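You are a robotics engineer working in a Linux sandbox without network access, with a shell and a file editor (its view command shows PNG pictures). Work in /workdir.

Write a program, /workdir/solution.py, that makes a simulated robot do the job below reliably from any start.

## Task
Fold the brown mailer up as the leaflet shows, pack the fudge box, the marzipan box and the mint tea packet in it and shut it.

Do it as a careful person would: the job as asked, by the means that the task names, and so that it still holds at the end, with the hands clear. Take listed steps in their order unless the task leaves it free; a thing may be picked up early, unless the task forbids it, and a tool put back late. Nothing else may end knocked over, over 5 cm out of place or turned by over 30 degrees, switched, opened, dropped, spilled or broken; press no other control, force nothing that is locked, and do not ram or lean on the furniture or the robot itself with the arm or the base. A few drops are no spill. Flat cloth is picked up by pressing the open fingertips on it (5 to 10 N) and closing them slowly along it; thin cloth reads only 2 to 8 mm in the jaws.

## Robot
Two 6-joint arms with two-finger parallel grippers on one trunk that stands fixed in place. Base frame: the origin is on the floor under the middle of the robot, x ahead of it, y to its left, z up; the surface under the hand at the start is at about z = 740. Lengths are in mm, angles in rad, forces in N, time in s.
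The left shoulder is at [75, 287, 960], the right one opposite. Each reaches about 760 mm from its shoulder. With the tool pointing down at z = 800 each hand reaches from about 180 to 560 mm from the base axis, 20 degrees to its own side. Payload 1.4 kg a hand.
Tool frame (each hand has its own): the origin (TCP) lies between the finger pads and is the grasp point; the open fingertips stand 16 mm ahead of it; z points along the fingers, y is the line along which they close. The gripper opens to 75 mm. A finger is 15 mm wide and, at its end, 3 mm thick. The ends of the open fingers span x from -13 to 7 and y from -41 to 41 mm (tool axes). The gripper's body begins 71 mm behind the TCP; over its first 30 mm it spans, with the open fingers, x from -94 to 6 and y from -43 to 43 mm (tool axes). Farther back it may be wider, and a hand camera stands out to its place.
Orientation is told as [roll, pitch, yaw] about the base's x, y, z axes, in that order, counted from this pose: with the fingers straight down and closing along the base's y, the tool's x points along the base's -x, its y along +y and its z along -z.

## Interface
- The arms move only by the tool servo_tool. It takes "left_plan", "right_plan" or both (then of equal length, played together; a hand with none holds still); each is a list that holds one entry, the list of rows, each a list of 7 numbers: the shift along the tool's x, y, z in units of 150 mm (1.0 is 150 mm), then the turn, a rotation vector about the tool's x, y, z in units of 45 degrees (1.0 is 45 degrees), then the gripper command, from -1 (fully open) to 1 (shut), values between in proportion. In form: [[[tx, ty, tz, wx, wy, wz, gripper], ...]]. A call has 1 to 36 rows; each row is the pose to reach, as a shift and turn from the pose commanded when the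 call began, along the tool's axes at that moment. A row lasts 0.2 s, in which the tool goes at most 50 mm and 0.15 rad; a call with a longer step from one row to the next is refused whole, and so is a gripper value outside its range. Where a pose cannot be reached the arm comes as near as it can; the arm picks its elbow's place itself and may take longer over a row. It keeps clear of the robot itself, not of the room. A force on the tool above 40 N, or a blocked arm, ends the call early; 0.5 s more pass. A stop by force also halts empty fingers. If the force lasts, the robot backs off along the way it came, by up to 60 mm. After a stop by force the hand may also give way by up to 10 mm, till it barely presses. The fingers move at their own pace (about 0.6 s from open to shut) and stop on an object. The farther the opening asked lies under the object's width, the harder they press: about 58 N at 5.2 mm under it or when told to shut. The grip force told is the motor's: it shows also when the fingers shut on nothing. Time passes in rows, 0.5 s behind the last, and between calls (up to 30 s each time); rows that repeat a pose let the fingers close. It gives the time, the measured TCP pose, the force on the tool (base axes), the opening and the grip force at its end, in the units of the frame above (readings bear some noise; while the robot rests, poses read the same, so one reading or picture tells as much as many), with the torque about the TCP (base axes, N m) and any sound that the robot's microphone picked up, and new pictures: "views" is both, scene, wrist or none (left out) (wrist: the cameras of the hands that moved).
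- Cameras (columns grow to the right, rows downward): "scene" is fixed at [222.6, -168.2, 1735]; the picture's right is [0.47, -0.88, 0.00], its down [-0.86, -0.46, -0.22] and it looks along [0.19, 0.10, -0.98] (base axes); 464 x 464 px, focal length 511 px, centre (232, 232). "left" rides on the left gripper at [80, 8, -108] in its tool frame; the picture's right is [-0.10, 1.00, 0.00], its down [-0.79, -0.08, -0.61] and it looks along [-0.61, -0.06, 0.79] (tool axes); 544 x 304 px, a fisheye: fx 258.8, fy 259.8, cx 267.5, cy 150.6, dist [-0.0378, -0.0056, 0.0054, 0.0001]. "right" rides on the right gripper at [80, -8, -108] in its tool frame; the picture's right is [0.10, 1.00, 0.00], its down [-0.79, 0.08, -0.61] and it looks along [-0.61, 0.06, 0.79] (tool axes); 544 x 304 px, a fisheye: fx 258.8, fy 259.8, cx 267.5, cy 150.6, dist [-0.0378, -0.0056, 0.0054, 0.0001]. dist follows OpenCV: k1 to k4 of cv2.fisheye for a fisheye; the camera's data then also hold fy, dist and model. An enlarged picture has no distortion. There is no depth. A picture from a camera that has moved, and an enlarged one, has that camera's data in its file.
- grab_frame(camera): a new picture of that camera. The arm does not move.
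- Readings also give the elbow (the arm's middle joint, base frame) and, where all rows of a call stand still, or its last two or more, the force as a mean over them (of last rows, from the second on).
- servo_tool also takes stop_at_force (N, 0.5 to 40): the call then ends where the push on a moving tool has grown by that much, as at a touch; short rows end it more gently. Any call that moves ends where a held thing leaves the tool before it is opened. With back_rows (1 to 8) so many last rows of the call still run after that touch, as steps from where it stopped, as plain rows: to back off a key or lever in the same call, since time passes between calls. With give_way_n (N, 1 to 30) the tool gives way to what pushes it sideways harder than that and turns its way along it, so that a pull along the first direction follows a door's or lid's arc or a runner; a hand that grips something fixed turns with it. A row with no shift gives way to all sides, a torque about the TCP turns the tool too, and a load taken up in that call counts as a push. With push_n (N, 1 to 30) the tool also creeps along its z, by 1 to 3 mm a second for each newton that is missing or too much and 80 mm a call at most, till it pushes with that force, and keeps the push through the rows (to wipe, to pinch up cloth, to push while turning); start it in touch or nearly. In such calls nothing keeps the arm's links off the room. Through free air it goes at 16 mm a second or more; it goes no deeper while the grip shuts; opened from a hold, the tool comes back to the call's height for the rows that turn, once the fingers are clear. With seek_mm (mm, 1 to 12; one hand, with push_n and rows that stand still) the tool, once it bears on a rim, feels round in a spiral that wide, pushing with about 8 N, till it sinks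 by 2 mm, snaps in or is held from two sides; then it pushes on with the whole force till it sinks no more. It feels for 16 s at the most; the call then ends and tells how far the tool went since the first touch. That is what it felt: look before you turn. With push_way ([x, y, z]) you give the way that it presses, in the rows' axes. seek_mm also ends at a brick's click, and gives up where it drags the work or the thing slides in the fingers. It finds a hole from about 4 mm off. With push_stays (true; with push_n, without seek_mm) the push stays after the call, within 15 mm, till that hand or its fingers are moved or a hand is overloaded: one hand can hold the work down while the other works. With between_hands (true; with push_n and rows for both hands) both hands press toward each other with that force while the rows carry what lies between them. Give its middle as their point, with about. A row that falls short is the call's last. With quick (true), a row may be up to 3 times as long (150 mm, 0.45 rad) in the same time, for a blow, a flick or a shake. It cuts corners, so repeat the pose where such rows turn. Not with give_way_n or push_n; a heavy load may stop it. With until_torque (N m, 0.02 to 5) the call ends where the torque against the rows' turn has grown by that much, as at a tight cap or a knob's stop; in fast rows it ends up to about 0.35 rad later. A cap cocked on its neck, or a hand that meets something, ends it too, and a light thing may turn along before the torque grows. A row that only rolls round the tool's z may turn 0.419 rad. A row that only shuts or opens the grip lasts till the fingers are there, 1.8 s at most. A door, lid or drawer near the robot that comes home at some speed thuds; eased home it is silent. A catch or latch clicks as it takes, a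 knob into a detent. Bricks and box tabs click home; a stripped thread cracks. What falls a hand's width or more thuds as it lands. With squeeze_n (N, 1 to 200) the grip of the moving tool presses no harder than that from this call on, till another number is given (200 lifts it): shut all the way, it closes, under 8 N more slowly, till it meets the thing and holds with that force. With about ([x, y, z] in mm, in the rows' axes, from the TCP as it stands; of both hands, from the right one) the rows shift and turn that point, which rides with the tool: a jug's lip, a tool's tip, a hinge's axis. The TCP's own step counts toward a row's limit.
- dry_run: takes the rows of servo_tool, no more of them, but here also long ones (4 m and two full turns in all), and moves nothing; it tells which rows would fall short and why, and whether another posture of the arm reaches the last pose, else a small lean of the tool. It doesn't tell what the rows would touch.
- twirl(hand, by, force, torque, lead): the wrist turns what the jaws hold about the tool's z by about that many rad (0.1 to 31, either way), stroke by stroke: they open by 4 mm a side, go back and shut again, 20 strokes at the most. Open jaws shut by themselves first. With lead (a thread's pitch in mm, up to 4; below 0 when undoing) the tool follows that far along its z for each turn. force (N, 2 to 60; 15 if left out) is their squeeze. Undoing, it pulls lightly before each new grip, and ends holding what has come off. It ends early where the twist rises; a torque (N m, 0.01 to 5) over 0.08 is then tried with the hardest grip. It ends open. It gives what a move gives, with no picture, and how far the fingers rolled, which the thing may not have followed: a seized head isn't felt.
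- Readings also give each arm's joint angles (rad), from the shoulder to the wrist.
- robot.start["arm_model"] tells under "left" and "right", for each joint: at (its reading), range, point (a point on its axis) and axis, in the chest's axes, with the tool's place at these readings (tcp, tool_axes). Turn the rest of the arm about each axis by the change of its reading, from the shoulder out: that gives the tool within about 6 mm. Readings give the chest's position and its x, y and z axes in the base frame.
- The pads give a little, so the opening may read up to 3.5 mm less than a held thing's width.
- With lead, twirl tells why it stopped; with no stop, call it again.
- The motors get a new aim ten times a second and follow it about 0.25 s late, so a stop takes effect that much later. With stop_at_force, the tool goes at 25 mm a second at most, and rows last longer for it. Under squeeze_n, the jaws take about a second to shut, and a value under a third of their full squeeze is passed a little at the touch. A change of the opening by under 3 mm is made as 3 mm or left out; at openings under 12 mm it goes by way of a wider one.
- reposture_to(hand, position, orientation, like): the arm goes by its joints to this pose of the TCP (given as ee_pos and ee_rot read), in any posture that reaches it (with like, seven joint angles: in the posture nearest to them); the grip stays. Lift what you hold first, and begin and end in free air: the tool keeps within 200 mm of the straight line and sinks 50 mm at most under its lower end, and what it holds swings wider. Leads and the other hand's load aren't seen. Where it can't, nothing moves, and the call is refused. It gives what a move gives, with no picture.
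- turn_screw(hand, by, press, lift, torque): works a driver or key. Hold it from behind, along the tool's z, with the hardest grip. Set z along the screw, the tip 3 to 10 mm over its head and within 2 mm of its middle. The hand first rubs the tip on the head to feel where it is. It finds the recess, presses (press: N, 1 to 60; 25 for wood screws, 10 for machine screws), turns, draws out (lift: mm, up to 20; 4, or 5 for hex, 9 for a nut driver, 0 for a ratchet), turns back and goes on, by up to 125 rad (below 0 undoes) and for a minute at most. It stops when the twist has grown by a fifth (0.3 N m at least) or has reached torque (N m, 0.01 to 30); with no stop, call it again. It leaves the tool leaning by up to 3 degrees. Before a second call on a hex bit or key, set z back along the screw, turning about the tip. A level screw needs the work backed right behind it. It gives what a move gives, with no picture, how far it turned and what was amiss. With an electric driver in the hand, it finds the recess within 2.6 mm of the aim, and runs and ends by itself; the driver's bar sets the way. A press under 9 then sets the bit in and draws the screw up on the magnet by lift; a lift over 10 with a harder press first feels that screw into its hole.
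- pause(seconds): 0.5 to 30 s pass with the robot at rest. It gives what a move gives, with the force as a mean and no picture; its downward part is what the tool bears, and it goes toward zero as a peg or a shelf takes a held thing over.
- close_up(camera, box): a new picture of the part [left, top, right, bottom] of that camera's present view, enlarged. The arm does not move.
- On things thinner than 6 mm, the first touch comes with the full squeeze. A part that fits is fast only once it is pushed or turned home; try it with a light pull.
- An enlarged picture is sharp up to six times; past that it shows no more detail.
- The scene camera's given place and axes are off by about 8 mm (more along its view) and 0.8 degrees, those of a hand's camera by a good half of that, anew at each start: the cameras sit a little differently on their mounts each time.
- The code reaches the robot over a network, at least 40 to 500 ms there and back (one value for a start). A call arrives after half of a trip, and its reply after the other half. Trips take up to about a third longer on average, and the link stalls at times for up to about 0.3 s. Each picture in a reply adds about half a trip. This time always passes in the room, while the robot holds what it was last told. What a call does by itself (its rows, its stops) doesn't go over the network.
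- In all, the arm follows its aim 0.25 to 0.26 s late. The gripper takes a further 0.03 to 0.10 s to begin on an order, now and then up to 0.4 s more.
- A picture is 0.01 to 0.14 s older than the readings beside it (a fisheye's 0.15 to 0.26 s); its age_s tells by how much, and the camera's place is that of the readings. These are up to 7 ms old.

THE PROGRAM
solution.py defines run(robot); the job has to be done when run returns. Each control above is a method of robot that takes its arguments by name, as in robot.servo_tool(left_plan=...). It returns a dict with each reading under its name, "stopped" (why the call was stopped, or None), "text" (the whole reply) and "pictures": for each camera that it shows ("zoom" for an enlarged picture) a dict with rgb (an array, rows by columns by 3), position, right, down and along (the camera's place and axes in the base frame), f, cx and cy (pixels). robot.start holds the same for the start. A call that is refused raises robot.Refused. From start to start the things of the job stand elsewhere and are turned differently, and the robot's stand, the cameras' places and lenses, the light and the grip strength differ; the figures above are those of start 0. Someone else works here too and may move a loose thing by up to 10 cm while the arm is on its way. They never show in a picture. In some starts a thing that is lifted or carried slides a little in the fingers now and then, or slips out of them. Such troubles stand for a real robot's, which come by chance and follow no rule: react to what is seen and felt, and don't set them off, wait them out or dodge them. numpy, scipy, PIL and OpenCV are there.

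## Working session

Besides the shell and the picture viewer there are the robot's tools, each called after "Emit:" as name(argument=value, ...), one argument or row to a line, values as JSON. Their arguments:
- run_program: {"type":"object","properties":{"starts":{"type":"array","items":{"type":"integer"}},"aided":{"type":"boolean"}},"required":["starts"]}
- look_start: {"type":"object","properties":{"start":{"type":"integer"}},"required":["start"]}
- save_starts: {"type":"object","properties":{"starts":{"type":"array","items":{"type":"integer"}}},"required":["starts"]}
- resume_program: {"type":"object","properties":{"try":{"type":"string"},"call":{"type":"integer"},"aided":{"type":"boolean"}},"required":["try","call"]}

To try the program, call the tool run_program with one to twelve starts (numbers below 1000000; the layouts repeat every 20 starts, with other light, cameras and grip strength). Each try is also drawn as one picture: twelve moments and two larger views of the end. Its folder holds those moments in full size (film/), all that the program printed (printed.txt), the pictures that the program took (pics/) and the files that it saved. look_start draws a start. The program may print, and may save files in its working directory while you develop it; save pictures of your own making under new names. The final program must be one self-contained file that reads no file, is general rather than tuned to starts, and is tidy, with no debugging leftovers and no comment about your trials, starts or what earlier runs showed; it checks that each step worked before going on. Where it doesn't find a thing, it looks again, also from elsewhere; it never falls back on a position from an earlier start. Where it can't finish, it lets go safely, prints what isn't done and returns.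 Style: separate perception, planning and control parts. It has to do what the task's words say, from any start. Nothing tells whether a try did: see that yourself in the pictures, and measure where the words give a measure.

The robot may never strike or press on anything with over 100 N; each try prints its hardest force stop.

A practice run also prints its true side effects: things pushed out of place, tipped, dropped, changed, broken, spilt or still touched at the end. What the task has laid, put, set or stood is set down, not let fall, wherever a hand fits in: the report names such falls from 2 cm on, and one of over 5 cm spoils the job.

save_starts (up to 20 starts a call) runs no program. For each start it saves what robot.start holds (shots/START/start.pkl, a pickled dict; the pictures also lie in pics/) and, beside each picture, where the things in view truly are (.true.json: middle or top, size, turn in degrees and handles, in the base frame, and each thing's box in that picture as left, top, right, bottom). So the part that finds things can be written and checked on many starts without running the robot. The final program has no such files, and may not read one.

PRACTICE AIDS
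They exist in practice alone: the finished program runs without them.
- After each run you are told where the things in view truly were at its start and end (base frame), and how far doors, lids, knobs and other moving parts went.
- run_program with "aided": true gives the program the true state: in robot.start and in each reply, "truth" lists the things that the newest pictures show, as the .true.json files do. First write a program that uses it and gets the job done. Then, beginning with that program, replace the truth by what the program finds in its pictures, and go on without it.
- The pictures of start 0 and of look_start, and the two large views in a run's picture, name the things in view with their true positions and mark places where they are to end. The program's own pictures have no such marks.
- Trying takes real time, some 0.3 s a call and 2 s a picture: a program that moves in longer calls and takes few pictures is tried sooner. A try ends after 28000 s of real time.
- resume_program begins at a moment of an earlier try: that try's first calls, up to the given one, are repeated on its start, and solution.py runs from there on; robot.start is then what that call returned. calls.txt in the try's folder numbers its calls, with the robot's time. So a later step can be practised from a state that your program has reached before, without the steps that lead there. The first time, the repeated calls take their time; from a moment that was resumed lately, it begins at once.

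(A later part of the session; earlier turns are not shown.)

```bash
cd /workdir; cat dev/exp.py dev/plan.py
```

```text
import pickle,glob,traceback,time
np.set_printoptions(precision=1,suppress=True,linewidth=200)
LOG=open('log.txt','w')
def log(*a): print(*a,file=LOG); LOG.flush()
def tname(n):
    n=n.replace('brown mailer ','').replace('outer wall','outer').replace('inner wall','inner').replace('wall top','top').replace('lid wing','wing').replace('tuck flap','flap').replace(' wall','')
    return n
def abbr(n): return n.replace('left ','L').replace('right ','R').replace('front ear','fe').replace('back ear','be').replace('outer','out').replace('inner','in')
class Dev(Control):
    def __init__(s,robot):
        Control.__init__(s,robot); s.ang={}; s.rec=[]; s.states=[]; s.tbox=None; s.items={}; s.truth(robot.start); s.box=s.tbox
        if robot.start['clock']>0.5:
            best=None
            for f in sorted(glob.glob('/workdir/runs/*/state2.pkl'))[::-1][:80]:
                for st in pickle.load(open(f,'rb')):
                    d=abs(st['clock']-robot.start['clock'])*3+sum(np.abs(vec(*robot.start[h+'_ee_pos'])-st[h]).sum() for h in SIDE)
                    if best is None or d<best[0]: best=(d,st,f)
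            if best:
                log('resume',round(best[0],1),best[2][14:18])
                if best[0]<3:
                    st=best[1]; s.aim=dict(st['aim']); s.opening=dict(st['opening']); s.box=st['box']; s.ang={**st['ang'],**s.ang}; s.items={**st['items'],**s.items}
                    if s.tbox is None: s.tbox=st['tbox']
    def truth(s,r):
        o=[]
        for t in r.get('truth',[]):
            if t['name']=='brown mailer':
                s.tbox=on_table(*t['centre'][:2],t['yaw']+90); o.append('M%s%.0f t%s'%(vec(*t['centre']),t['yaw']+90,t['tilt']))
            elif 'now' in t and 'mailer' in t['name']:
                n=tname(t['name']); old=s.ang.get(n,0); s.ang[n]=t['now']
                if abs(t['now']-old)>1.5: o.append('%s=%.0f'%(abbr(n),t['now']))
            elif t['name'] in('fudge box','marzipan box','mint tea packet'): s.items[t['name'].split()[0]]=t
        return ' '.join(sorted(o))
    def save(s):
        r=s.reading; s.states.append(dict(clock=r['clock'],left=vec(*r['left_ee_pos']),right=vec(*r['right_ee_pos']),aim=dict(s.aim),opening=dict(s.opening),box=s.box,tbox=s.tbox,ang=dict(s.ang),items=dict(s.items)))
        pickle.dump(s.states,open('state2.pkl','wb'))
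    def tip(s,h,p=(0,0,16)): return apply(inverse(s.box)@s.measured(h),p)
    def note(s,hands,tag=''):
        r=s.reading; s.rec.append(r); t='#%.1f %s '%(r['clock'],tag); Q=s.box[:3,:3].T
        for h in hands: t+='%s%s r%.0f F%s w%.0f/%.0f '%(h[0].upper(),s.tip(h).round(),np.degrees(np.linalg.norm(rotvec_of(inverse(s.aim[h])@s.measured(h)))),(Q@s.force(h)).round(),s.width(h),r[h+'_finger_force'])
        ex={k[:20]:str(v)[:90] for k,v in r.items() if not k.startswith('stopped') and not any(k.endswith(e) for e in ('so far','stopped','text','clock','_pos','_rot','_force','_torque','_width','angles','_elbow','z of','position','axes','truth','pictures','mean force'))}
        log(t,(r['stopped'] or '').replace('the force on the tool passed its ','')[11:48],s.truth(r),ex or ''); s.save()
    def call(s,rows,**o):
        ok=Control.call(s,rows,**o); s.note(rows)
        if any('out of reach' in k for k in s.reading): raise RuntimeError('short')
        if 'passed its limit' in (s.reading['stopped'] or ''): raise RuntimeError('force')
        return ok
    def go(s,h,keys,side=None,**o):
        o.setdefault('views','wrist')
        return s.move({h:[k.on_side(side or h).moved(s.box) for k in keys]},**o)
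    def pause(s,t): s.reading=s.robot.pause(seconds=t); s.note([])
    def look(s,views='both'):
        s.move({h:[Key(s.aim[h],s.opening[h])] for h in SIDE},hold=0,views=views); s.box=s.tbox
    def park(s,*hs,**o):
        s.move({h:[Key(shift(0,0,max(0,900-s.aim[h][2,3]))@s.aim[h],s.opening[h]),Key(pose(rotation(UP*0.4*SIDE[h])@FINGERS_DOWN,(280,400*SIDE[h],1000)),75)] for h in hs},step=45,free=True,**o)
def run(robot):
    b=Dev(robot)
    try: main(b)
    except Exception: log(traceback.format_exc()[-250:])
    pickle.dump((robot.start,b.rec),open('rec.pkl','wb'))

def ear_grip(width,wall,ear,spin,depth=25,u=88,**load):
    t=tool_pose(vec(u,EAR_V+depth,CARD/2),vec(-sin(spin),-cos(spin),0),-UP)
    return Key(folded('left back ear',{'back':wall,'left back ear':ear})@t,width,**load)
PRESS=lambda n,m=0: dict(force=(0,0,-n),at=(59,75,1.5),moment=(0,-m,0))
class Pinch:
    def __init__(s,crease,outward,closing,toward,length):
        s.H=vec(*crease,CARD); s.D=vec(*outward,0); s.closing=vec(*closing,0); s.toward=vec(*toward,0); s.L=length; s.ax=np.cross(s.D,UP)
    def key(s,width,out,up=0,roll=0,lean=0,a=0,b=0,drag=0):
        t=tool_pose(s.H+s.D*out,-(UP*cos(lean)+s.toward*sin(lean)),s.closing)
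        if lean>=3: t=t@shift(-6 if t[2,0]<0 else 7,0,0)
        t=shift(UP*up)@turn(s.ax,roll,s.H)@t
        return Key(t,width,-(a+b)*UP-drag*s.D,s.H,-b*s.L/1000*s.ax)
def pinch(b,h,P,top,lk,N=25,hold=15,gap=6):
    L=P.L; s0=L+gap-37.5; w=L+4; s1=L-w/2
    b.go(h,[P.key(75,s0,60,-2.5)]); b.go(h,[P.key(75,s0,10,-2.5)],step=20)
    b.go(h,[P.key(75,s0,0,-2.5),P.key(75,s0,-3,-2.5,a=14,b=6)],step=5)
    b.go(h,[P.key(w,s1,-3,-2.5,a=20,b=4,drag=6)],hold=2)
    K=lambda t,w:P.key(w,s1,-3,t-2.5,lk*max(0,t-8),a=N,b=-min(3,t/5))
    b.go(h,[K(4,w),K(8,w-3),K(12,w-3),K(16,w-6)],step=6)
    b.go(h,[K(t,w-9) for t in np.arange(20,top+1,5)],step=6,hold=hold)
    b.go(h,[P.key(75,s1,8,top-7,lk*(top-13)),P.key(75,s1,15,top-17,lk*(top-23))])
EARP=Pinch((92,EAR_V),(0,1),(0,1),(-1,0),54)
def held(b,h,name,ang0,side=None):
    t=inverse(b.box)@b.measured(h)
    if (side or h)=='right': t=MIRROR@t@MIRROR
    t=inverse(folded(name,ang0))@t
    return lambda ang,width=0,**load: Key(folded(name,ang)@t,width,**load)
def finger_cloud(width):
    zs=np.arange(16,-58,-2.); P=[]
    for z in zs:
        x0=np.interp(-z,[-16,17,38,57],[-7,-38,-55,-95]); th=np.interp(-z,[-16,17,38,60],[2.5,7,14,24])
        for x in np.linspace(x0,6,int((6-x0)/3)+2):
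            P+=[(x,s*(width/2+y),z) for s in (1,-1) for y in (0,th)]
    return np.array(P)
def inside(name,P):
    o=PANELS[name].outline; e=np.roll(o,-1,0)-o; e/=np.linalg.norm(e,axis=1)[:,None]
    d=P[:,None,:2]-o
    return (e[:,0]*d[...,1]-e[:,1]*d[...,0]).min(1)
def attitude(yaw=0,near=0,out=0):
    """Fingers down, turned by yaw, then leaning towards the robot and to the left."""
    up=unit(vec(-np.tan(np.radians(near)),np.tan(np.radians(out)),1)); ax=np.cross(UP,up)
    return (rotation(unit(ax)*np.arccos(up[2])) if up[2]<1 else np.eye(3))@rotation(UP*np.radians(yaw))@FINGERS_DOWN
def push(name,angles,spot,R,width=0,gap=0,point=(0,0,16),**load):
    F=folded(name,angles); t=pose(R,apply(F,(*spot,0))-R@vec(*point))
    P=apply(inverse(F)@t,finger_cloud(width)); m=inside(name,P)>0
    return Key(shift(-F[:3,2]*((P[m,2].max() if m.any() else 0)+gap))@t,width,**load)
def ear_path(which,ang,top=155):
    n='left %s ear'%which; out=[]
    for a in (-15,0,25,50,75,100,120,140,top):
        A={**ang,n:a}
        if which=='front': k=push(n,A,(-96,EAR_V+34),attitude(-80,0,30))
        else: k=push(n,A,(93,EAR_V+np.interp(a,[0,90],[44,34])),attitude(np.interp(a,[40,120],[-15,-75]),np.interp(a,[0,50,75,150],[10,42,42,30]),np.interp(a,[50,120],[45,30])))
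        out.append((k,A))
    return out
def chain_path(ang):
    out=[]
    for o,t,i,near,lean,w in ((20,8,7,10,45,0),(32,13,11,15,40,0),(45,18,15,20,30,0),(58,23,20,28,20,20),(70,28,25,30,10,55),(82,34,30,32,0,58),(90,42,38,32,0,58),(87,55,50,32,0,56),(87,70,65,32,0,45),(90,80,80,32,0,25)):
        A={**ang,'left outer':o,'left top':t,'left inner':i}
        R=attitude(0,near,lean); out.append((Key(pose(R,apply(folded('left inner',A),(-5,INNER_V+38,0))-R@vec(4,-w/2-(2.5 if o+t+i<170 else 1),16)),w),A))
    return out
def slide(b,h,goal,N=12):
    K=lambda z,**l: Key(tool_pose(vec(0,0,z),-UP,Y),75,**l)
    b.go(h,[K(70)]); b.go(h,[K(12)],step=20); b.go(h,[K(3),K(2,force=(0,0,-N))],step=5)
    t=inverse(b.box)@b.measured(h); d=goal[:3,3]-b.box[:3,3]; f=unit(d)*N*.5
    b.move({h:[Key(blend(b.box,goal,s)@t,75,f-N*UP) for s in (0.05,1)]},step=12,views='wrist')
    b.box=goal; b.go(h,[K(3),K(70)]); b.box=b.tbox
def side_grip(b,h,sp):
    E=lambda w,a,d=25,up=0: ear_grip(w,0,a,sp,d,90).moved(shift(0,0,up))
    b.go(h,[E(46,42,up=60).moved(shift(0,35,0)),E(46,42,up=8).moved(shift(0,40,0))])
    b.go(h,[E(46,42,up=7)],step=12)
    b.go(h,[E(30,42,up=3),E(15,42,28),E(0,42,30)],hold=3); b.box=b.tbox
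def fold_back_ear(b,h,sp=-15):
    n='left back ear'
    pinch(b,h,EARP,40,0.8); b.box=b.tbox; side_grip(b,h,sp)
    H=held(b,h,n,{n:42}); K=lambda a,N,M,w=0: H({n:a},w,force=(0,0,-N),at=(90,EAR_V,0),moment=(M,0,0))
    b.go(h,[K(60,5,.03),K(90,8,.06),K(120,8,.1),K(140,8,.12)],hold=25)
    b.go(h,[K(110,6,.04),K(84,3,0)]); b.go(h,[K(84,0,0,30),K(84,0,0,30).moved(shift(0,0,70))]); b.box=b.tbox
def raise_back(b,h,away=8,near=44,N=14):
    n='left back ear'; t0=b.ang.get('back',0); a=b.ang[h+' back ear']; end=min(92,t0+away+near)
    def E(w,back=0):
        k=ear_grip(w,t0,a,t0+away,depth=32,u=92); k.t=k.t@shift(0,0,-back); return k
    b.go(h,[E(30,90),E(30,50)],views='none'); b.go(h,[E(30)],step=12,views='none'); b.go(h,[E(0)],hold=4); b.box=b.tbox
    H=held(b,h,n,{'back':t0,n:a}); K=lambda t,N,M,w=0,at=(59,80,1.5): H({'back':t,n:88},w,force=(0,0,-N),at=at,moment=(0,-M,0))
    M=lambda t:min(.55,.012*(t-t0))
    b.go(h,[K(t0,10,0)]+[K(t,N,M(t)) for t in np.arange(t0+15,end-5,15)]+[K(end,N,M(end))],hold=2)
    def free():
        r=.62*(end-12); b.go(h,[K((end+r)/2,10,.2),K(r,5,0)],views='none'); k=K(r,0,0,30); b.go(h,[k,k,Key(k.t@shift(0,0,-60),30)]); b.box=b.tbox
    return K,free,end
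FRONTP=Pinch((-BASE_U,50),(-1,0),(1,0),(0,1),62)
def front_grip(width,wall,spin,depth=30,v=50,**load):
    t=tool_pose(vec(-BASE_U-depth,v,CARD/2),vec(cos(spin),-sin(spin),0),UP)
    return Key(folded('front',{'front':wall})@t,width,**load)
def press_key(u,v,z,N=0,out=28,near=0,w=60):
    R=attitude(-90,near,out); return Key(pose(R,vec(u,v,CARD+z)-R@vec(6,0,16)),w,force=(0,0,-N),at=(u,v,CARD))
def press(b,h,u,v,N=25,**k):
    b.go(h,[press_key(u,v+30,120,**k),press_key(u,v,25,**k)],views='none',step=40,free=True)
    for z in (-2,-6,-10):
        b.go(h,[press_key(u,v,z,4,**k)],step=6,views='none')
        if b.force(h)[2]>9: break
    z=b.tip(h,(6,0,16))[2]-CARD-0.12*(N-b.force(h)[2])
    b.go(h,[press_key(u,v,z,N,**k)],step=4,views='none')
def unpress(b,h,u,v,**k): b.go(h,[press_key(u,v,5,**k),press_key(u,v+10,50,**k),press_key(u,v+60,130,**k)],views='none')
def stroke_key(name,A,edge,R,depth,width,push=0,T=0,outer=1,corner=None):
    """Pad of the outer finger against a panel's edge or face."""
    F=folded(name,A); E=apply(F,(*edge,0)); along=F[:3,:3]@PANELS[name].outward; n=F[:3,2]
    tip=E+depth*(R[:,2] if R[:,2]@n<0 else -along)
    cx=(6 if R[2,0]<0 else -7) if corner is None else corner
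    return Key(pose(R,tip-R@vec(cx,outer*width/2,16)),width,force=-push*along+T*n,at=tip)
def lift_edge(b,h,name,edge,R,w,push,outer=1):
    D=PANELS[name].outward; K=lambda o,z,f=(0,0,0): Key(stroke_key(name,{},edge,R,0,w,outer=outer).moved(shift(D*o+UP*z)).t,w,force=f,at=(*edge,0))
    b.go(h,[K(30,120),K(9,30)],step=40); b.go(h,[K(9,10),K(9,-1,-4*UP)],step=5)
    k=K(0,0); pt=apply(inverse(k.t),(*edge,0)); m=lambda: b.tip(h,pt*vec(1,SIDE[h],1))*vec(1,SIDE[h],1)
    z0=m()[2]+0.12*(b.force(h)[2]-3)
    b.go(h,[K(3,z0,-5*UP),K(0,z0,-push*D-7*UP)],step=6)
    off=D*((m()-vec(*edge,0))@D)+z0*UP; log('offset',off); return shift(off)
def ear_stroke():
    n='left back ear'; out=[]
    for a,lean,d,p,T in ((0,9,0,11,0),(4,9,0,11,.5),(8,9,0,11,1),(12,10,0,11,1),(16,12,0,11,1),(20,15,0,11,1.5),(25,20,0,10,1.5),(30,25,0,9,1.5),(37,30,3,6,2),(45,33,10,3,2),(55,33,15,1,2),(70,28,16,0,2),(90,22,16,0,2.5),(110,18,16,0,3),(130,15,16,0,3),(148,15,16,0,3.5)):
        out.append(stroke_key(n,{n:a},(86,144),attitude(np.interp(a,[10,45],[12,0]),10,lean),d,40,p,T))
    return out
def ear_sweep(a0):
    n='left back ear'; out=[]; d0=(54*sin(a0)-3)/cos(30)
    for a,lean,d,p,T in ((a0,30,d0,0,0),(a0+5,30,d0,3,.5),(37,32,d0,4,1.5),(50,33,d0,3,2),(62,30,14,1,2),(75,26,15,0,2),(90,22,16,0,2.5),(110,18,16,0,3),(130,15,16,0,3),(148,15,16,0,3.5)):
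        out.append(stroke_key(n,{n:a},(86,144),attitude(0,10,lean),d,40,p,T))
    return out
def front_sweep(a0,v=60):
    out=[]; d0=62*sin(a0)-4
    for a,near,d,p,T in ((a0,10,d0,0,0),(a0+5,10,d0,4,1),(40,12,d0,5,2.5),(52,12,d0,4,3),(65,12,15,2,3.5),(78,10,15,0,4.5),(92,5,15,0,5),(110,0,15,0,6),(130,0,15,0,7),(150,0,15,0,8)):
        out.append(stroke_key('front',{'front':a},(FRONT_EDGE_U,v),attitude(-90,near,np.interp(a,[30,90],[15,28])),d,32,p,T,outer=-1))
    return out
def wall_grip(width,wall,v=25,depth=28,spin=28,**load):
    t=tool_pose(vec(-BASE_U-depth,v,CARD/2),vec(cos(spin),-sin(spin),0),UP)
    return Key(folded('front',{'front':wall})@t,width,**load)
def hold_front(b,h,N=25,du=0):
    a=b.ang['front']; up=lambda k,d: Key(k.t@shift(0,0,-d),k.width)
    b.go(h,[up(wall_grip(36,a),130),up(wall_grip(36,a),55)],step=40,views='none'); b.go(h,[wall_grip(36,a)],step=15,views='none'); b.go(h,[wall_grip(0,a)],hold=4); b.box=b.tbox
    H=held(b,h,'front',{'front':a}); b.box=b.box@shift(du,0,0); b.go(h,[H({'front':a}).moved(shift(0,0,4)),H({'front':85},force=(0,0,-N),at=(-59,25,0))],step=5,hold=2); b.box=b.tbox
    return lambda: b.go(h,[H({'front':a}),H({'front':a},36),H({'front':a},36),up(H({'front':a},36),60),up(H({'front':a},36),130)],views='none')
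def front_ear_path(top=138):
    n='left front ear'; out=[]
    for a in (-18,0,25,50,75,100,115,128,top):
        A={'front':85,n:a}; k=push(n,A,(-86,EAR_V+46),attitude(-90,0,np.interp(a,[25,120],[20,42]))); k.force=folded(n,A)[:3,2]*np.interp(a,[0,150],[0,4]); out.append(k)
    return out
def down(b,h): return list(b.aim[h][:3,:3].T@-UP)
def back_stroke(b,h,away=6,near=46,N=18):
    n='left back ear'; a=b.ang[h+' back ear']; t0=b.ang.get('back',0); end=min(93,t0+away+near)
    def E(w,back=0):
        k=ear_grip(w,t0,a,min(t0+away,44),depth=33,u=78+t0*.15); k.t=k.t@shift(0,0,-back); return k
    b.go(h,[E(30,90),E(30,50)],views='none'); b.go(h,[E(30)],step=12,views='none'); b.go(h,[E(0)],hold=4); b.box=b.tbox
    H=held(b,h,n,{'back':t0,n:a})
    K=lambda t,up=0,w=0,N=3: H({'back':t,n:88},w,force=(0,0,-N),at=(59,85,0),moment=(0,-.009*(t-t0),0)).moved(shift(0,0,up))
    if t0<30: b.go(h,[K(t,6) for t in np.linspace(t0,36,3)])
    t1=max(t0,36); b.go(h,[K(t1+3,0,N=N)],step=4)
    b.go(h,[K(t,N=N) for t in np.linspace(t1+6,end,5)],step=4,hold=2,push_n=N,push_way=down(b,h)); b.pause(5)
    return K,end
def back_free(b,h,K,end):
    r=.62*(end-12)+8; k=K(r,1,30); b.go(h,[K((r+end)/2,N=10),K(r,1),k,k,k,Key(k.t@shift(0,0,-60),30)]); b.box=b.tbox
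def fold_front(b,h):
    o=OTHER[h]; b.park(o)
    pinch(b,h,Pinch((-BASE_U,35),(-1,0),(1,0),(0,1),62),48,0.6,N=20); b.box=b.tbox
    K=front_sweep(b.ang['front'],45); hk=dict(w=36,out=22,near=5)
    b.go(h,[K[0].moved(shift(-15,20,70))])
    press(b,o,24,42,N=27,**hk)
    b.go(h,[K[0].moved(shift(-15,0,25))],views='none'); b.go(h,[K[0].moved(shift(-14,0,0)),K[0]],step=6)
    for k in K[-3:]: k.force=k.force*1.6
    for i,j in ((1,4),(4,7)): b.go(h,K[i:j],step=10)
    b.go(h,K[7:],step=10,hold=25)
    b.go(h,[K[-3],K[-5],K[-6].moved(shift(-5,0,0)),K[-6].moved(shift(0,40,70))]); unpress(b,o,24,42,**hk); b.box=b.tbox
def fold_front_ear(b,h):
    o=OTHER[h]; b.park(h)
    free=hold_front(b,o,du=365-b.box[0,3]); K=front_ear_path(); z=K[0].t[:3,2]
    b.go(h,[K[0].moved(shift(-130*z)),K[0]],step=30,views='none')
    b.go(h,K[1:6],step=12); b.go(h,K[6:],step=12,hold=25)
    b.go(h,[K[-3],K[-4].moved(shift(0,10,0)),K[-4].moved(shift(0,40,70))],step=15); free()
def tipped(t): return turn(Y,t,(BASE_U,0,0))
def tip_back(b,h):
    a=b.ang['back']; R=attitude(0,22,0)
    K=lambda t,gap=0: Key(pose(R,apply(folded('back',{'back':t}),(160,40,CARD+gap))-R@vec(0,0,16)),0)
    b.go(h,[K(a,30).moved(shift(-20,0,60)),K(a,15)],free=True,views='none'); b.go(h,[K(t) for t in np.linspace(a,6,4)],step=10); b.go(h,[K(6).moved(shift(0,0,130))],free=True)
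def take_front(b,h,top=143,v=35,spin=20):
    t=b.ang['back']; G=lambda tilt,a,w,back=0,M=0: Key(tipped(tilt)@wall_grip(w,a,v,32,spin).t@shift(0,0,-back),w)
    b.go(h,[G(t,0,45,130),G(t,0,45,60)],free=True,views='none'); b.go(h,[G(t,0,45)],step=15,views='none'); b.go(h,[G(t,0,0)],hold=4)
    def K(tilt,a,M,N=None):
        k=G(tilt,a,0); k.at=apply(tipped(tilt),(-59,v,0)); k.force=-UP*(M/0.118 if N is None else N); k.moment=Y*M; return k
    b.go(h,[K(t*.66,25,.2),K(t*.33,48,.35),K(3,72,.5)],step=15)
    near=shift(300-b.box[0,3],0,0); far=shift(365-b.box[0,3],0,0)
    b.go(h,[K(2,100,.6),K(2,118,.7).moved(near),K(0,130,.75).moved(near),K(0,top,.85).moved(near)],hold=28)
    b.go(h,[K(1,120,.5).moved(near),K(2,105,.3).moved(far),K(1,86,0,0).moved(far)]); b.box=b.tbox
    k=Key(inverse(b.box)@b.measured(h),36); b.go(h,[k,k,Key(k.t@shift(0,0,-70),36)],free=True); b.box=b.tbox
def hold_back(b,h,near=40,N=24):
    n='left back ear'; a=b.ang[h+' back ear']; t0=b.ang['back']
    def E(w,back=0):
        k=ear_grip(w,t0,a,44,depth=33,u=87); k.t=k.t@shift(0,0,-back); return k
    b.go(h,[E(30,90),E(30,50)],views='none',free=True); b.go(h,[E(30)],step=12,views='none'); b.go(h,[E(0)],hold=4); b.box=b.tbox
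    H=held(b,h,n,{'back':t0,n:a}); pad=vec(-4,0,5); top=44+near
    def K(t,N,M):
        p=apply(H({'back':t,n:90}).t,pad); R=H({'back':min(t,top),n:90}).t[:3,:3]
        return Key(pose(R,p-R@pad),0,force=(0,0,-N),at=p,moment=(0,-M,0))
    b.go(h,[K(t0+5,8,.05),K(65,14,.1),K(top,18,.1)],step=6)
    b.go(h,[K(90,N,0)],squeeze_n=22,hold=3); b.go(h,[K(90,N,0)],squeeze_n=200,hold=3); b.box=b.tbox
def tilt_holder(b,h,deg):
    s=SIDE[h]; M=b.box@turn(X,-s*deg,(0,s*BASE_V,0))@inverse(b.box)
    return Key(M@b.aim[h],0)
def under_key(v,z,lean=40,u=0,w=0):
    R=attitude(0,5,lean); return Key(pose(R,vec(u,v,z)-R@TIP),w)
def leaning(near,out): return rotation(-X*np.radians(out))@rotation(-Y*np.radians(near))@FINGERS_DOWN
def roll_key(v,z,out,w,near=30,push=0,u=0):
    R=leaning(near,out); return Key(pose(R,vec(u,v,z)-R@vec(0,w/2,16)),w,force=(0,-push,0),at=(u,v,z))
ROLL=[(212,22,50,0,8,0),(196,48,48,0,12,1),(182,60,48,15,20,2),(160,55,48,42,28,3),(132,50,48,55,30,5),(112,47,48,55,30,7),(95,46,48,55,30,10),
      (95,45,35,52,30,10),(95,42,20,50,30,8),(95,36,8,46,30,5),(95,30,0,38,30,2),(95,27,0,26,30,0),(95,27,0,0,30,0)]
def straddle_key(z,out,w,near=30,u=0,v=96,extra=1.5):
    R=leaning(near,out); A=vec(u,v,z); B=A-R[:,1]*w; r=(B-vec(0,88,66))[1:]; d=np.hypot(*r); fold=np.degrees(np.arctan2(-r[0],r[1]))%360
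    FB=(280+1.2*fold)/max(d,20)*vec(0,-cos(fold),-sin(fold)); Mout=np.cross(B-vec(0,93,0),FB)[0]
    at=A if out>3 else vec(u,v,62); FA=vec(0,-max(0,(480-Mout)/at[2]+extra),0)
    return Key(pose(R,A-R@vec(0,w/2,16)),w,force=FA+FB,at=at,moment=np.cross(B-at,FB)/1000)
def roll_path():
    return [roll_key(*r) for r in ((212,22,50,0,8,0,30),(196,48,48,0,12,1,30),(182,62,48,15,20,2,25),(160,62,48,46,28,3,15),(135,56,48,60,32,4,10),(114,52,48,60,34,5,8))]+\
      [straddle_key(*r) for r in ((48,48,58,36,8),(50,35,46,38,10),(52,18,35,41,12),(48,6,29,44,14),(36,0,25,47,18),(22,0,23,47,22))]
def clamp_key(z,N=0,w=0,f=0):
    k=roll_key(90,z,0,0,47,0,22); k.width=w; k.force=vec(0,-f,-N); k.at=vec(-45,90,67); return k
def roll(b,h,K):
    o=OTHER[h]
    b.go(h,[roll_key(260,120,50,0,8,0,30),roll_key(245,22,50,0,8,0,30)],free=True,views='none')
    b.go(o,[K(0,9)])
    R=roll_path()
    b.go(h,R[:1],step=12)
    b.go(o,[K(4,0,.9)])
    b.go(h,R[1:6],step=12)
    b.go(h,R[6:10],step=10); b.go(h,R[10:],step=10)
    b.go(h,[clamp_key(22,w=16,f=5),clamp_key(22,f=3)],hold=5)
    b.go(h,[clamp_key(22)],hold=3,squeeze_n=12)
    for z,N in ((16,8),(13,16),(12,22),(11,27),(9,30)):
        b.go(h,[clamp_key(z,N)],step=4,hold=2)
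        if 'heard' in b.reading: break
    b.go(h,[clamp_key(17)],squeeze_n=200,hold=3); b.box=b.tbox
def let_go(b,h,w=30,back=90):
    t=b.measured(h); b.move({h:[Key(t,0),Key(t,w),Key(t,w),Key(t@shift(0,0,-back),w)]},free=True)
def second_roll(b,h):
    o=OTHER[h]; H=held(b,o,'base',{})
    roll(b,h,lambda f=0,t=0,m=0: Key(turn(X,-t,(0,BASE_V,0))@H({}).t,0,force=(0,-f,-18),at=(10,85,0),moment=(m,0,0)))
def first_roll(b,h):
    o=OTHER[h]; n='left back ear'
    H=held(b,o,n,{'back':92.3,n:89}); K=lambda f=0,t=0,m=0: Key(turn(X,-t,(0,BASE_V,0))@H({'back':86,n:89}).t,0,force=(0,-f,-20),at=(59,85,0),moment=(m,-.6,0))
    roll(b,h,K)
def item_grip(lean,back,z=7):
    return tool_pose(vec(-back,0,z),vec(sin(lean),0,-cos(lean)),Y,(0,0,12))
def pack(b,h,name,v,lean=18,back=18):
    it=b.items[name]; W=it['size'][1]; a=b.arms[h]; G=item_grip(lean,back)
    I=max((on_table(*it['centre'][:2],it['yaw']+k) for k in (0,180)),key=lambda I:a.room(I@G)); log(name,'room',a.room(I@G))
    up=lambda t,d: shift(0,0,d)@t
    b.move({h:[Key(up(b.aim[h],max(0,920-b.aim[h][2,3])),75),Key(up(I@G,170),75),Key(up(I@G,40),W+24)]},step=45,free=True,views='wrist')
    b.move({h:[Key(up(I@G,2),W+24)]},step=12); b.move({h:[Key(up(I@G,2),0)]},hold=5,squeeze_n=10,views='wrist')
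    P=b.box@shift(2,v,CARD)@G
    b.move({h:[Key(up(I@G,110),0),Key(up(shift(*(b.box[:3,:3]@vec(-40,SIDE[h]*200-v,0)))@P,110),0),Key(up(shift(*(b.box[:3,0]*-25))@P,110),0),Key(up(P,50),0)]},step=40,views='wrist')
    b.move({h:[Key(up(P,1),0)]},step=12,views='wrist'); b.move({h:[Key(up(P,1),W+6)]},hold=2)
    b.move({h:[Key(P@shift(0,0,-110),W+6)]},squeeze_n=200,free=True,views='wrist'); log(b.items[name]['centre'],apply(inverse(b.box),b.items[name]['centre']),b.items[name]['yaw']+90-yaw_of(b.box))
def side_hold_key(w,back=0,N=0,u=5,z=36):
    R=leaning(47,0); return Key(pose(R,vec(u,89.7,z+back)-R@TIP),w,force=(0,0,-N),at=(u,90,60))
def hold_side(b,h,goal=None,N=18):
    b.go(h,[side_hold_key(40,130),side_hold_key(40,55)],free=True,views='none',step=40); b.go(h,[side_hold_key(40)],step=15,views='none'); b.go(h,[side_hold_key(0)],hold=4); b.box=b.tbox
    H=held(b,h,'base',{})
    if goal is not None: b.box=goal; b.go(h,[H({})],step=15); b.box=b.tbox; H=held(b,h,'base',{})
    b.go(h,[H({},force=(0,0,-N),at=(-5,90,60))]); b.box=b.tbox
TRAY={'back':90}
def flap_grip(w,lid,flap,back=0,spin=40,v=35,depth=27,M=0,F=0):
    A={**TRAY,'lid':lid,'flap':flap}; t=folded('flap',A)@tool_pose(vec(FLAP_U+depth,v,1.5),vec(-cos(spin),-sin(spin),0),-UP)
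    L=folded('lid',A); return Key(t@shift(0,0,-back),w,force=-L[:3,2]*F,at=apply(L,(FLAP_U,v,1.5)),moment=(0,-M,0))
def fold_flap(b,h):
    l=b.ang.get('lid',0); f=b.ang.get('flap',0)
    b.go(h,[flap_grip(40,l,f,110),flap_grip(40,l,f,50)],free=True,views='none',step=40); b.go(h,[flap_grip(40,l,f)],step=15,views='none'); b.go(h,[flap_grip(0,l,f)],hold=4)
    K=lambda l,f,M,F: flap_grip(0,l,f,M=M,F=F)
    b.go(h,[K(-8,30,.3,4),K(-18,70,.4,6),K(-30,100,.5,7)],hold=25)
    b.go(h,[K(-10,75,.2,1),K(12,54,0,-2)]); let_go(b,h,36,70); b.box=b.tbox
def vee_key(name,A,spot,R,w,M=0,gap=0):
    """Tip of the front finger on a panel's outer face."""
    F=folded(name,A); P=apply(F,(*spot,-gap)); cx=6 if R[2,0]<0 else -7; s=1 if R[0,1]<0 else -1
    return Key(pose(R,P-R@vec(cx,s*w/2,16)),w,force=F[:3,2]*M,at=P)
def flap_squeeze(f0,l=0):
    R=attitude(-90,0,15); K=lambda f,w,F,**k: vee_key('flap',{**TRAY,'lid':l,'flap':f},(FLAP_U+40,25),R,w,F,**k)
    out=[K(f0,50,0,gap=40),K(f0,50,0,gap=3),K(90,48,6),K(105,46,9),K(120,41,10),K(135,34,8),K(150,26,5),K(160,10,0),K(160,0,0)]
    for k in out[2:4]: k.force=k.force+vec(2,0,0)
    return out
def wing_sweep(l=0,lean=58):
    R=attitude(90,0,lean); K=lambda a,w,F,dl=0,**k: vee_key('left wing',{**TRAY,'lid':l+dl,'left wing':a},(178,WING_V+40),R,w,F,**k)
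    return [K(0,50,0,gap=25),K(0,50,0,gap=5),K(25,52,5,9),K(55,56,6,12),K(80,58,5,8),K(100,54,5,3),K(118,46,5),K(135,36,4),K(150,26,2),K(160,13,0)]
def corner_key(lid,w,near,N=0,deep=0,flap=104,v=20):
    A={**TRAY,'lid':lid,'flap':flap}; R=attitude(-90,near,20); C=apply(folded('lid',A),(FLAP_U,v,0))
    return Key(pose(R,C-R@vec(6,0,16-deep)),w,force=(0,0,-N),at=C)
def fold_wing(b,h):
    K=wing_sweep(b.ang.get('lid',0))
    b.go(h,[K[0].moved(shift(0,60,130)),K[0].moved(shift(0,40,0)),K[0]],free=True,views='none')
    b.go(h,K[1:4],step=12); b.go(h,K[4:6],step=12); b.go(h,K[6:8],step=12); b.go(h,K[8:9],step=12); b.go(h,K[9:],step=12,hold=25)
    b.go(h,[K[7],K[5],K[5].moved(shift(0,50,10))]); b.box=b.tbox
def lid_press(lid,N,w=60,s=85,near=0,v=10):
    R=attitude(-90,near,20); P=apply(folded('lid',{**TRAY,'lid':lid}),(LID_U+s,v,0))
    return Key(pose(R,P-R@vec(6,w/2,16)),w,force=(0,0,-N),at=P)

def flap_tip(lid,flap,w,near,N=0,gap=0,b=38,v=15):
    k=vee_key('flap',{**TRAY,'lid':lid,'flap':flap},(FLAP_U+b,v),attitude(-90,near,18),w,gap=gap); k.force=-UP*N; return k
def corner(lid,flap,N=4,a=42,b=38,v=15,dw=0):
    A={**TRAY,'lid':lid,'flap':flap}; c=apply(folded('lid',A),(FLAP_U-a,v,0))-apply(folded('flap',A),(FLAP_U+b,v,0))
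    k=flap_tip(lid,flap,np.linalg.norm(c)+dw,np.degrees(np.arctan2(c[2],c[0])),N,0,b,v); k.at=k.at+c/2; return k
def tuck(b,h):
    l,f=b.ang['lid'],b.ang['flap']; T=flap_tip
    b.go(h,[T(l,f,60,8,gap=15).moved(shift(0,0,50)),T(l,f,60,8,gap=12)],free=True)
    for k in (T(l+2,f+4,64,8,3),T(12,f+12,66,5,4),T(30,f+16,68,0,4),corner(46,f+18),corner(50,88),corner(53,98),corner(56,106),corner(61,107),corner(67,107)): b.go(h,[k],step=8); log('w',round(k.width))
def backstop(gap=0,F=0,up=0,z=36):
    R=attitude(0,0,22); return Key(pose(R,vec(BASE_U+1.5+gap,0,z+up)-R@vec(6,0,16)),75,force=(-F,0,0),at=(60,0,z))
def flap_push(lid,flap,f0,near=20,b=40,v=0,gap=0,Ml=None):
    A={**TRAY,'lid':lid,'flap':flap}; F=folded('flap',A); P=apply(F,(FLAP_U+b,v,-gap)); R=attitude(-90,near,25)
    Mf=min(11.5*max(flap-f0,0),200+3.3*flap); Ml=min(14*max(lid,0),200+3.3*lid) if Ml is None else Ml
    arms=[P-apply(folded('lid',A),(FLAP_U,v,1.5)),P-vec(BASE_U,v,64.5)]
    fu,fz=np.linalg.solve([[-r[2],r[0]] for r in arms],[Mf,Ml])
    return Key(pose(R,P-R@vec(6,2.5*(lid+flap>110),16)),0,force=(fu,0,fz),at=P)
def tuck_key(lid,flap,f0,b=40,near=0,w=70,v=0,gap=0,share=1.0,out=25):
    """Front finger on the flap; the rear finger takes its share of the lid's moment."""
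    A={**TRAY,'lid':lid,'flap':flap}; F=folded('flap',A); L=folded('lid',A); P=apply(F,(FLAP_U+b,v,-gap)); R=attitude(-90,near,out)
    t=pose(R,P-R@vec(6,w/2*np.sign(-R[0,1]),16)); Q=apply(t,(6,w/2*np.sign(R[0,1]),16)); q=apply(inverse(L),Q)
    Mf=min(11.5*max(flap-f0,0),170+3.0*flap); Ml=min(14*max(lid,0),200+3.0*lid)
    arms=[P-apply(L,(FLAP_U,v,1.5)),P-vec(BASE_U,v,64.5)]
    f=np.linalg.solve([[-r[2],r[0]] for r in arms],[Mf,Ml]); f=vec(f[0],0,f[1])
    n=F[:3,2]*Mf/b; r=(Ml-(arms[1][0]*n[2]-arms[1][2]*n[0]))/(q[0]-LID_U); r=L[:3,2]*max(r,0)
    k=Key(t,w,force=f*(1-share)+share*(n+r),at=P,moment=share*np.cross(Q-P,r)/1000); k.info=(P.round(),q.round(1)[[0,2]]-(LID_U,0),k.force.round(1)); return k
def backstop(gap=0,F=0,up=0,z=36,v=22,out=28):
    R=attitude(0,0,out); return Key(pose(R,vec(BASE_U+1.5+gap,v,z+up)-R@vec(6,0,16)),75,force=(-F,0,0),at=(60,0,z))
def lid_press(lid,N,w=70,s=85,near=0,v=8,fu=0):
    R=attitude(-90,near,25); P=apply(folded('lid',{**TRAY,'lid':lid}),(LID_U+s,v,0))
    return Key(pose(R,P-R@vec(6,w/2*np.sign(R[0,1]),16)),w,force=(fu,0,-N),at=P)
def hold_tray(b,h,goal=None,N=18,v=35):
    G=lambda w,back=0: Key(wall_grip(w,90,v).t@shift(0,0,-back),w)
    b.go(h,[G(36,130),G(36,55)],step=40,views='none',free=True); b.go(h,[G(36)],step=15,views='none'); b.go(h,[G(0)],hold=4); b.box=b.tbox
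    H=held(b,h,'base',{})
    if goal is not None: b.box=goal; b.go(h,[H({})],step=15); b.box=b.tbox; H=held(b,h,'base',{})
    b.go(h,[H({},force=(0,0,-N),at=(-55,v,30))]); b.box=b.tbox
```

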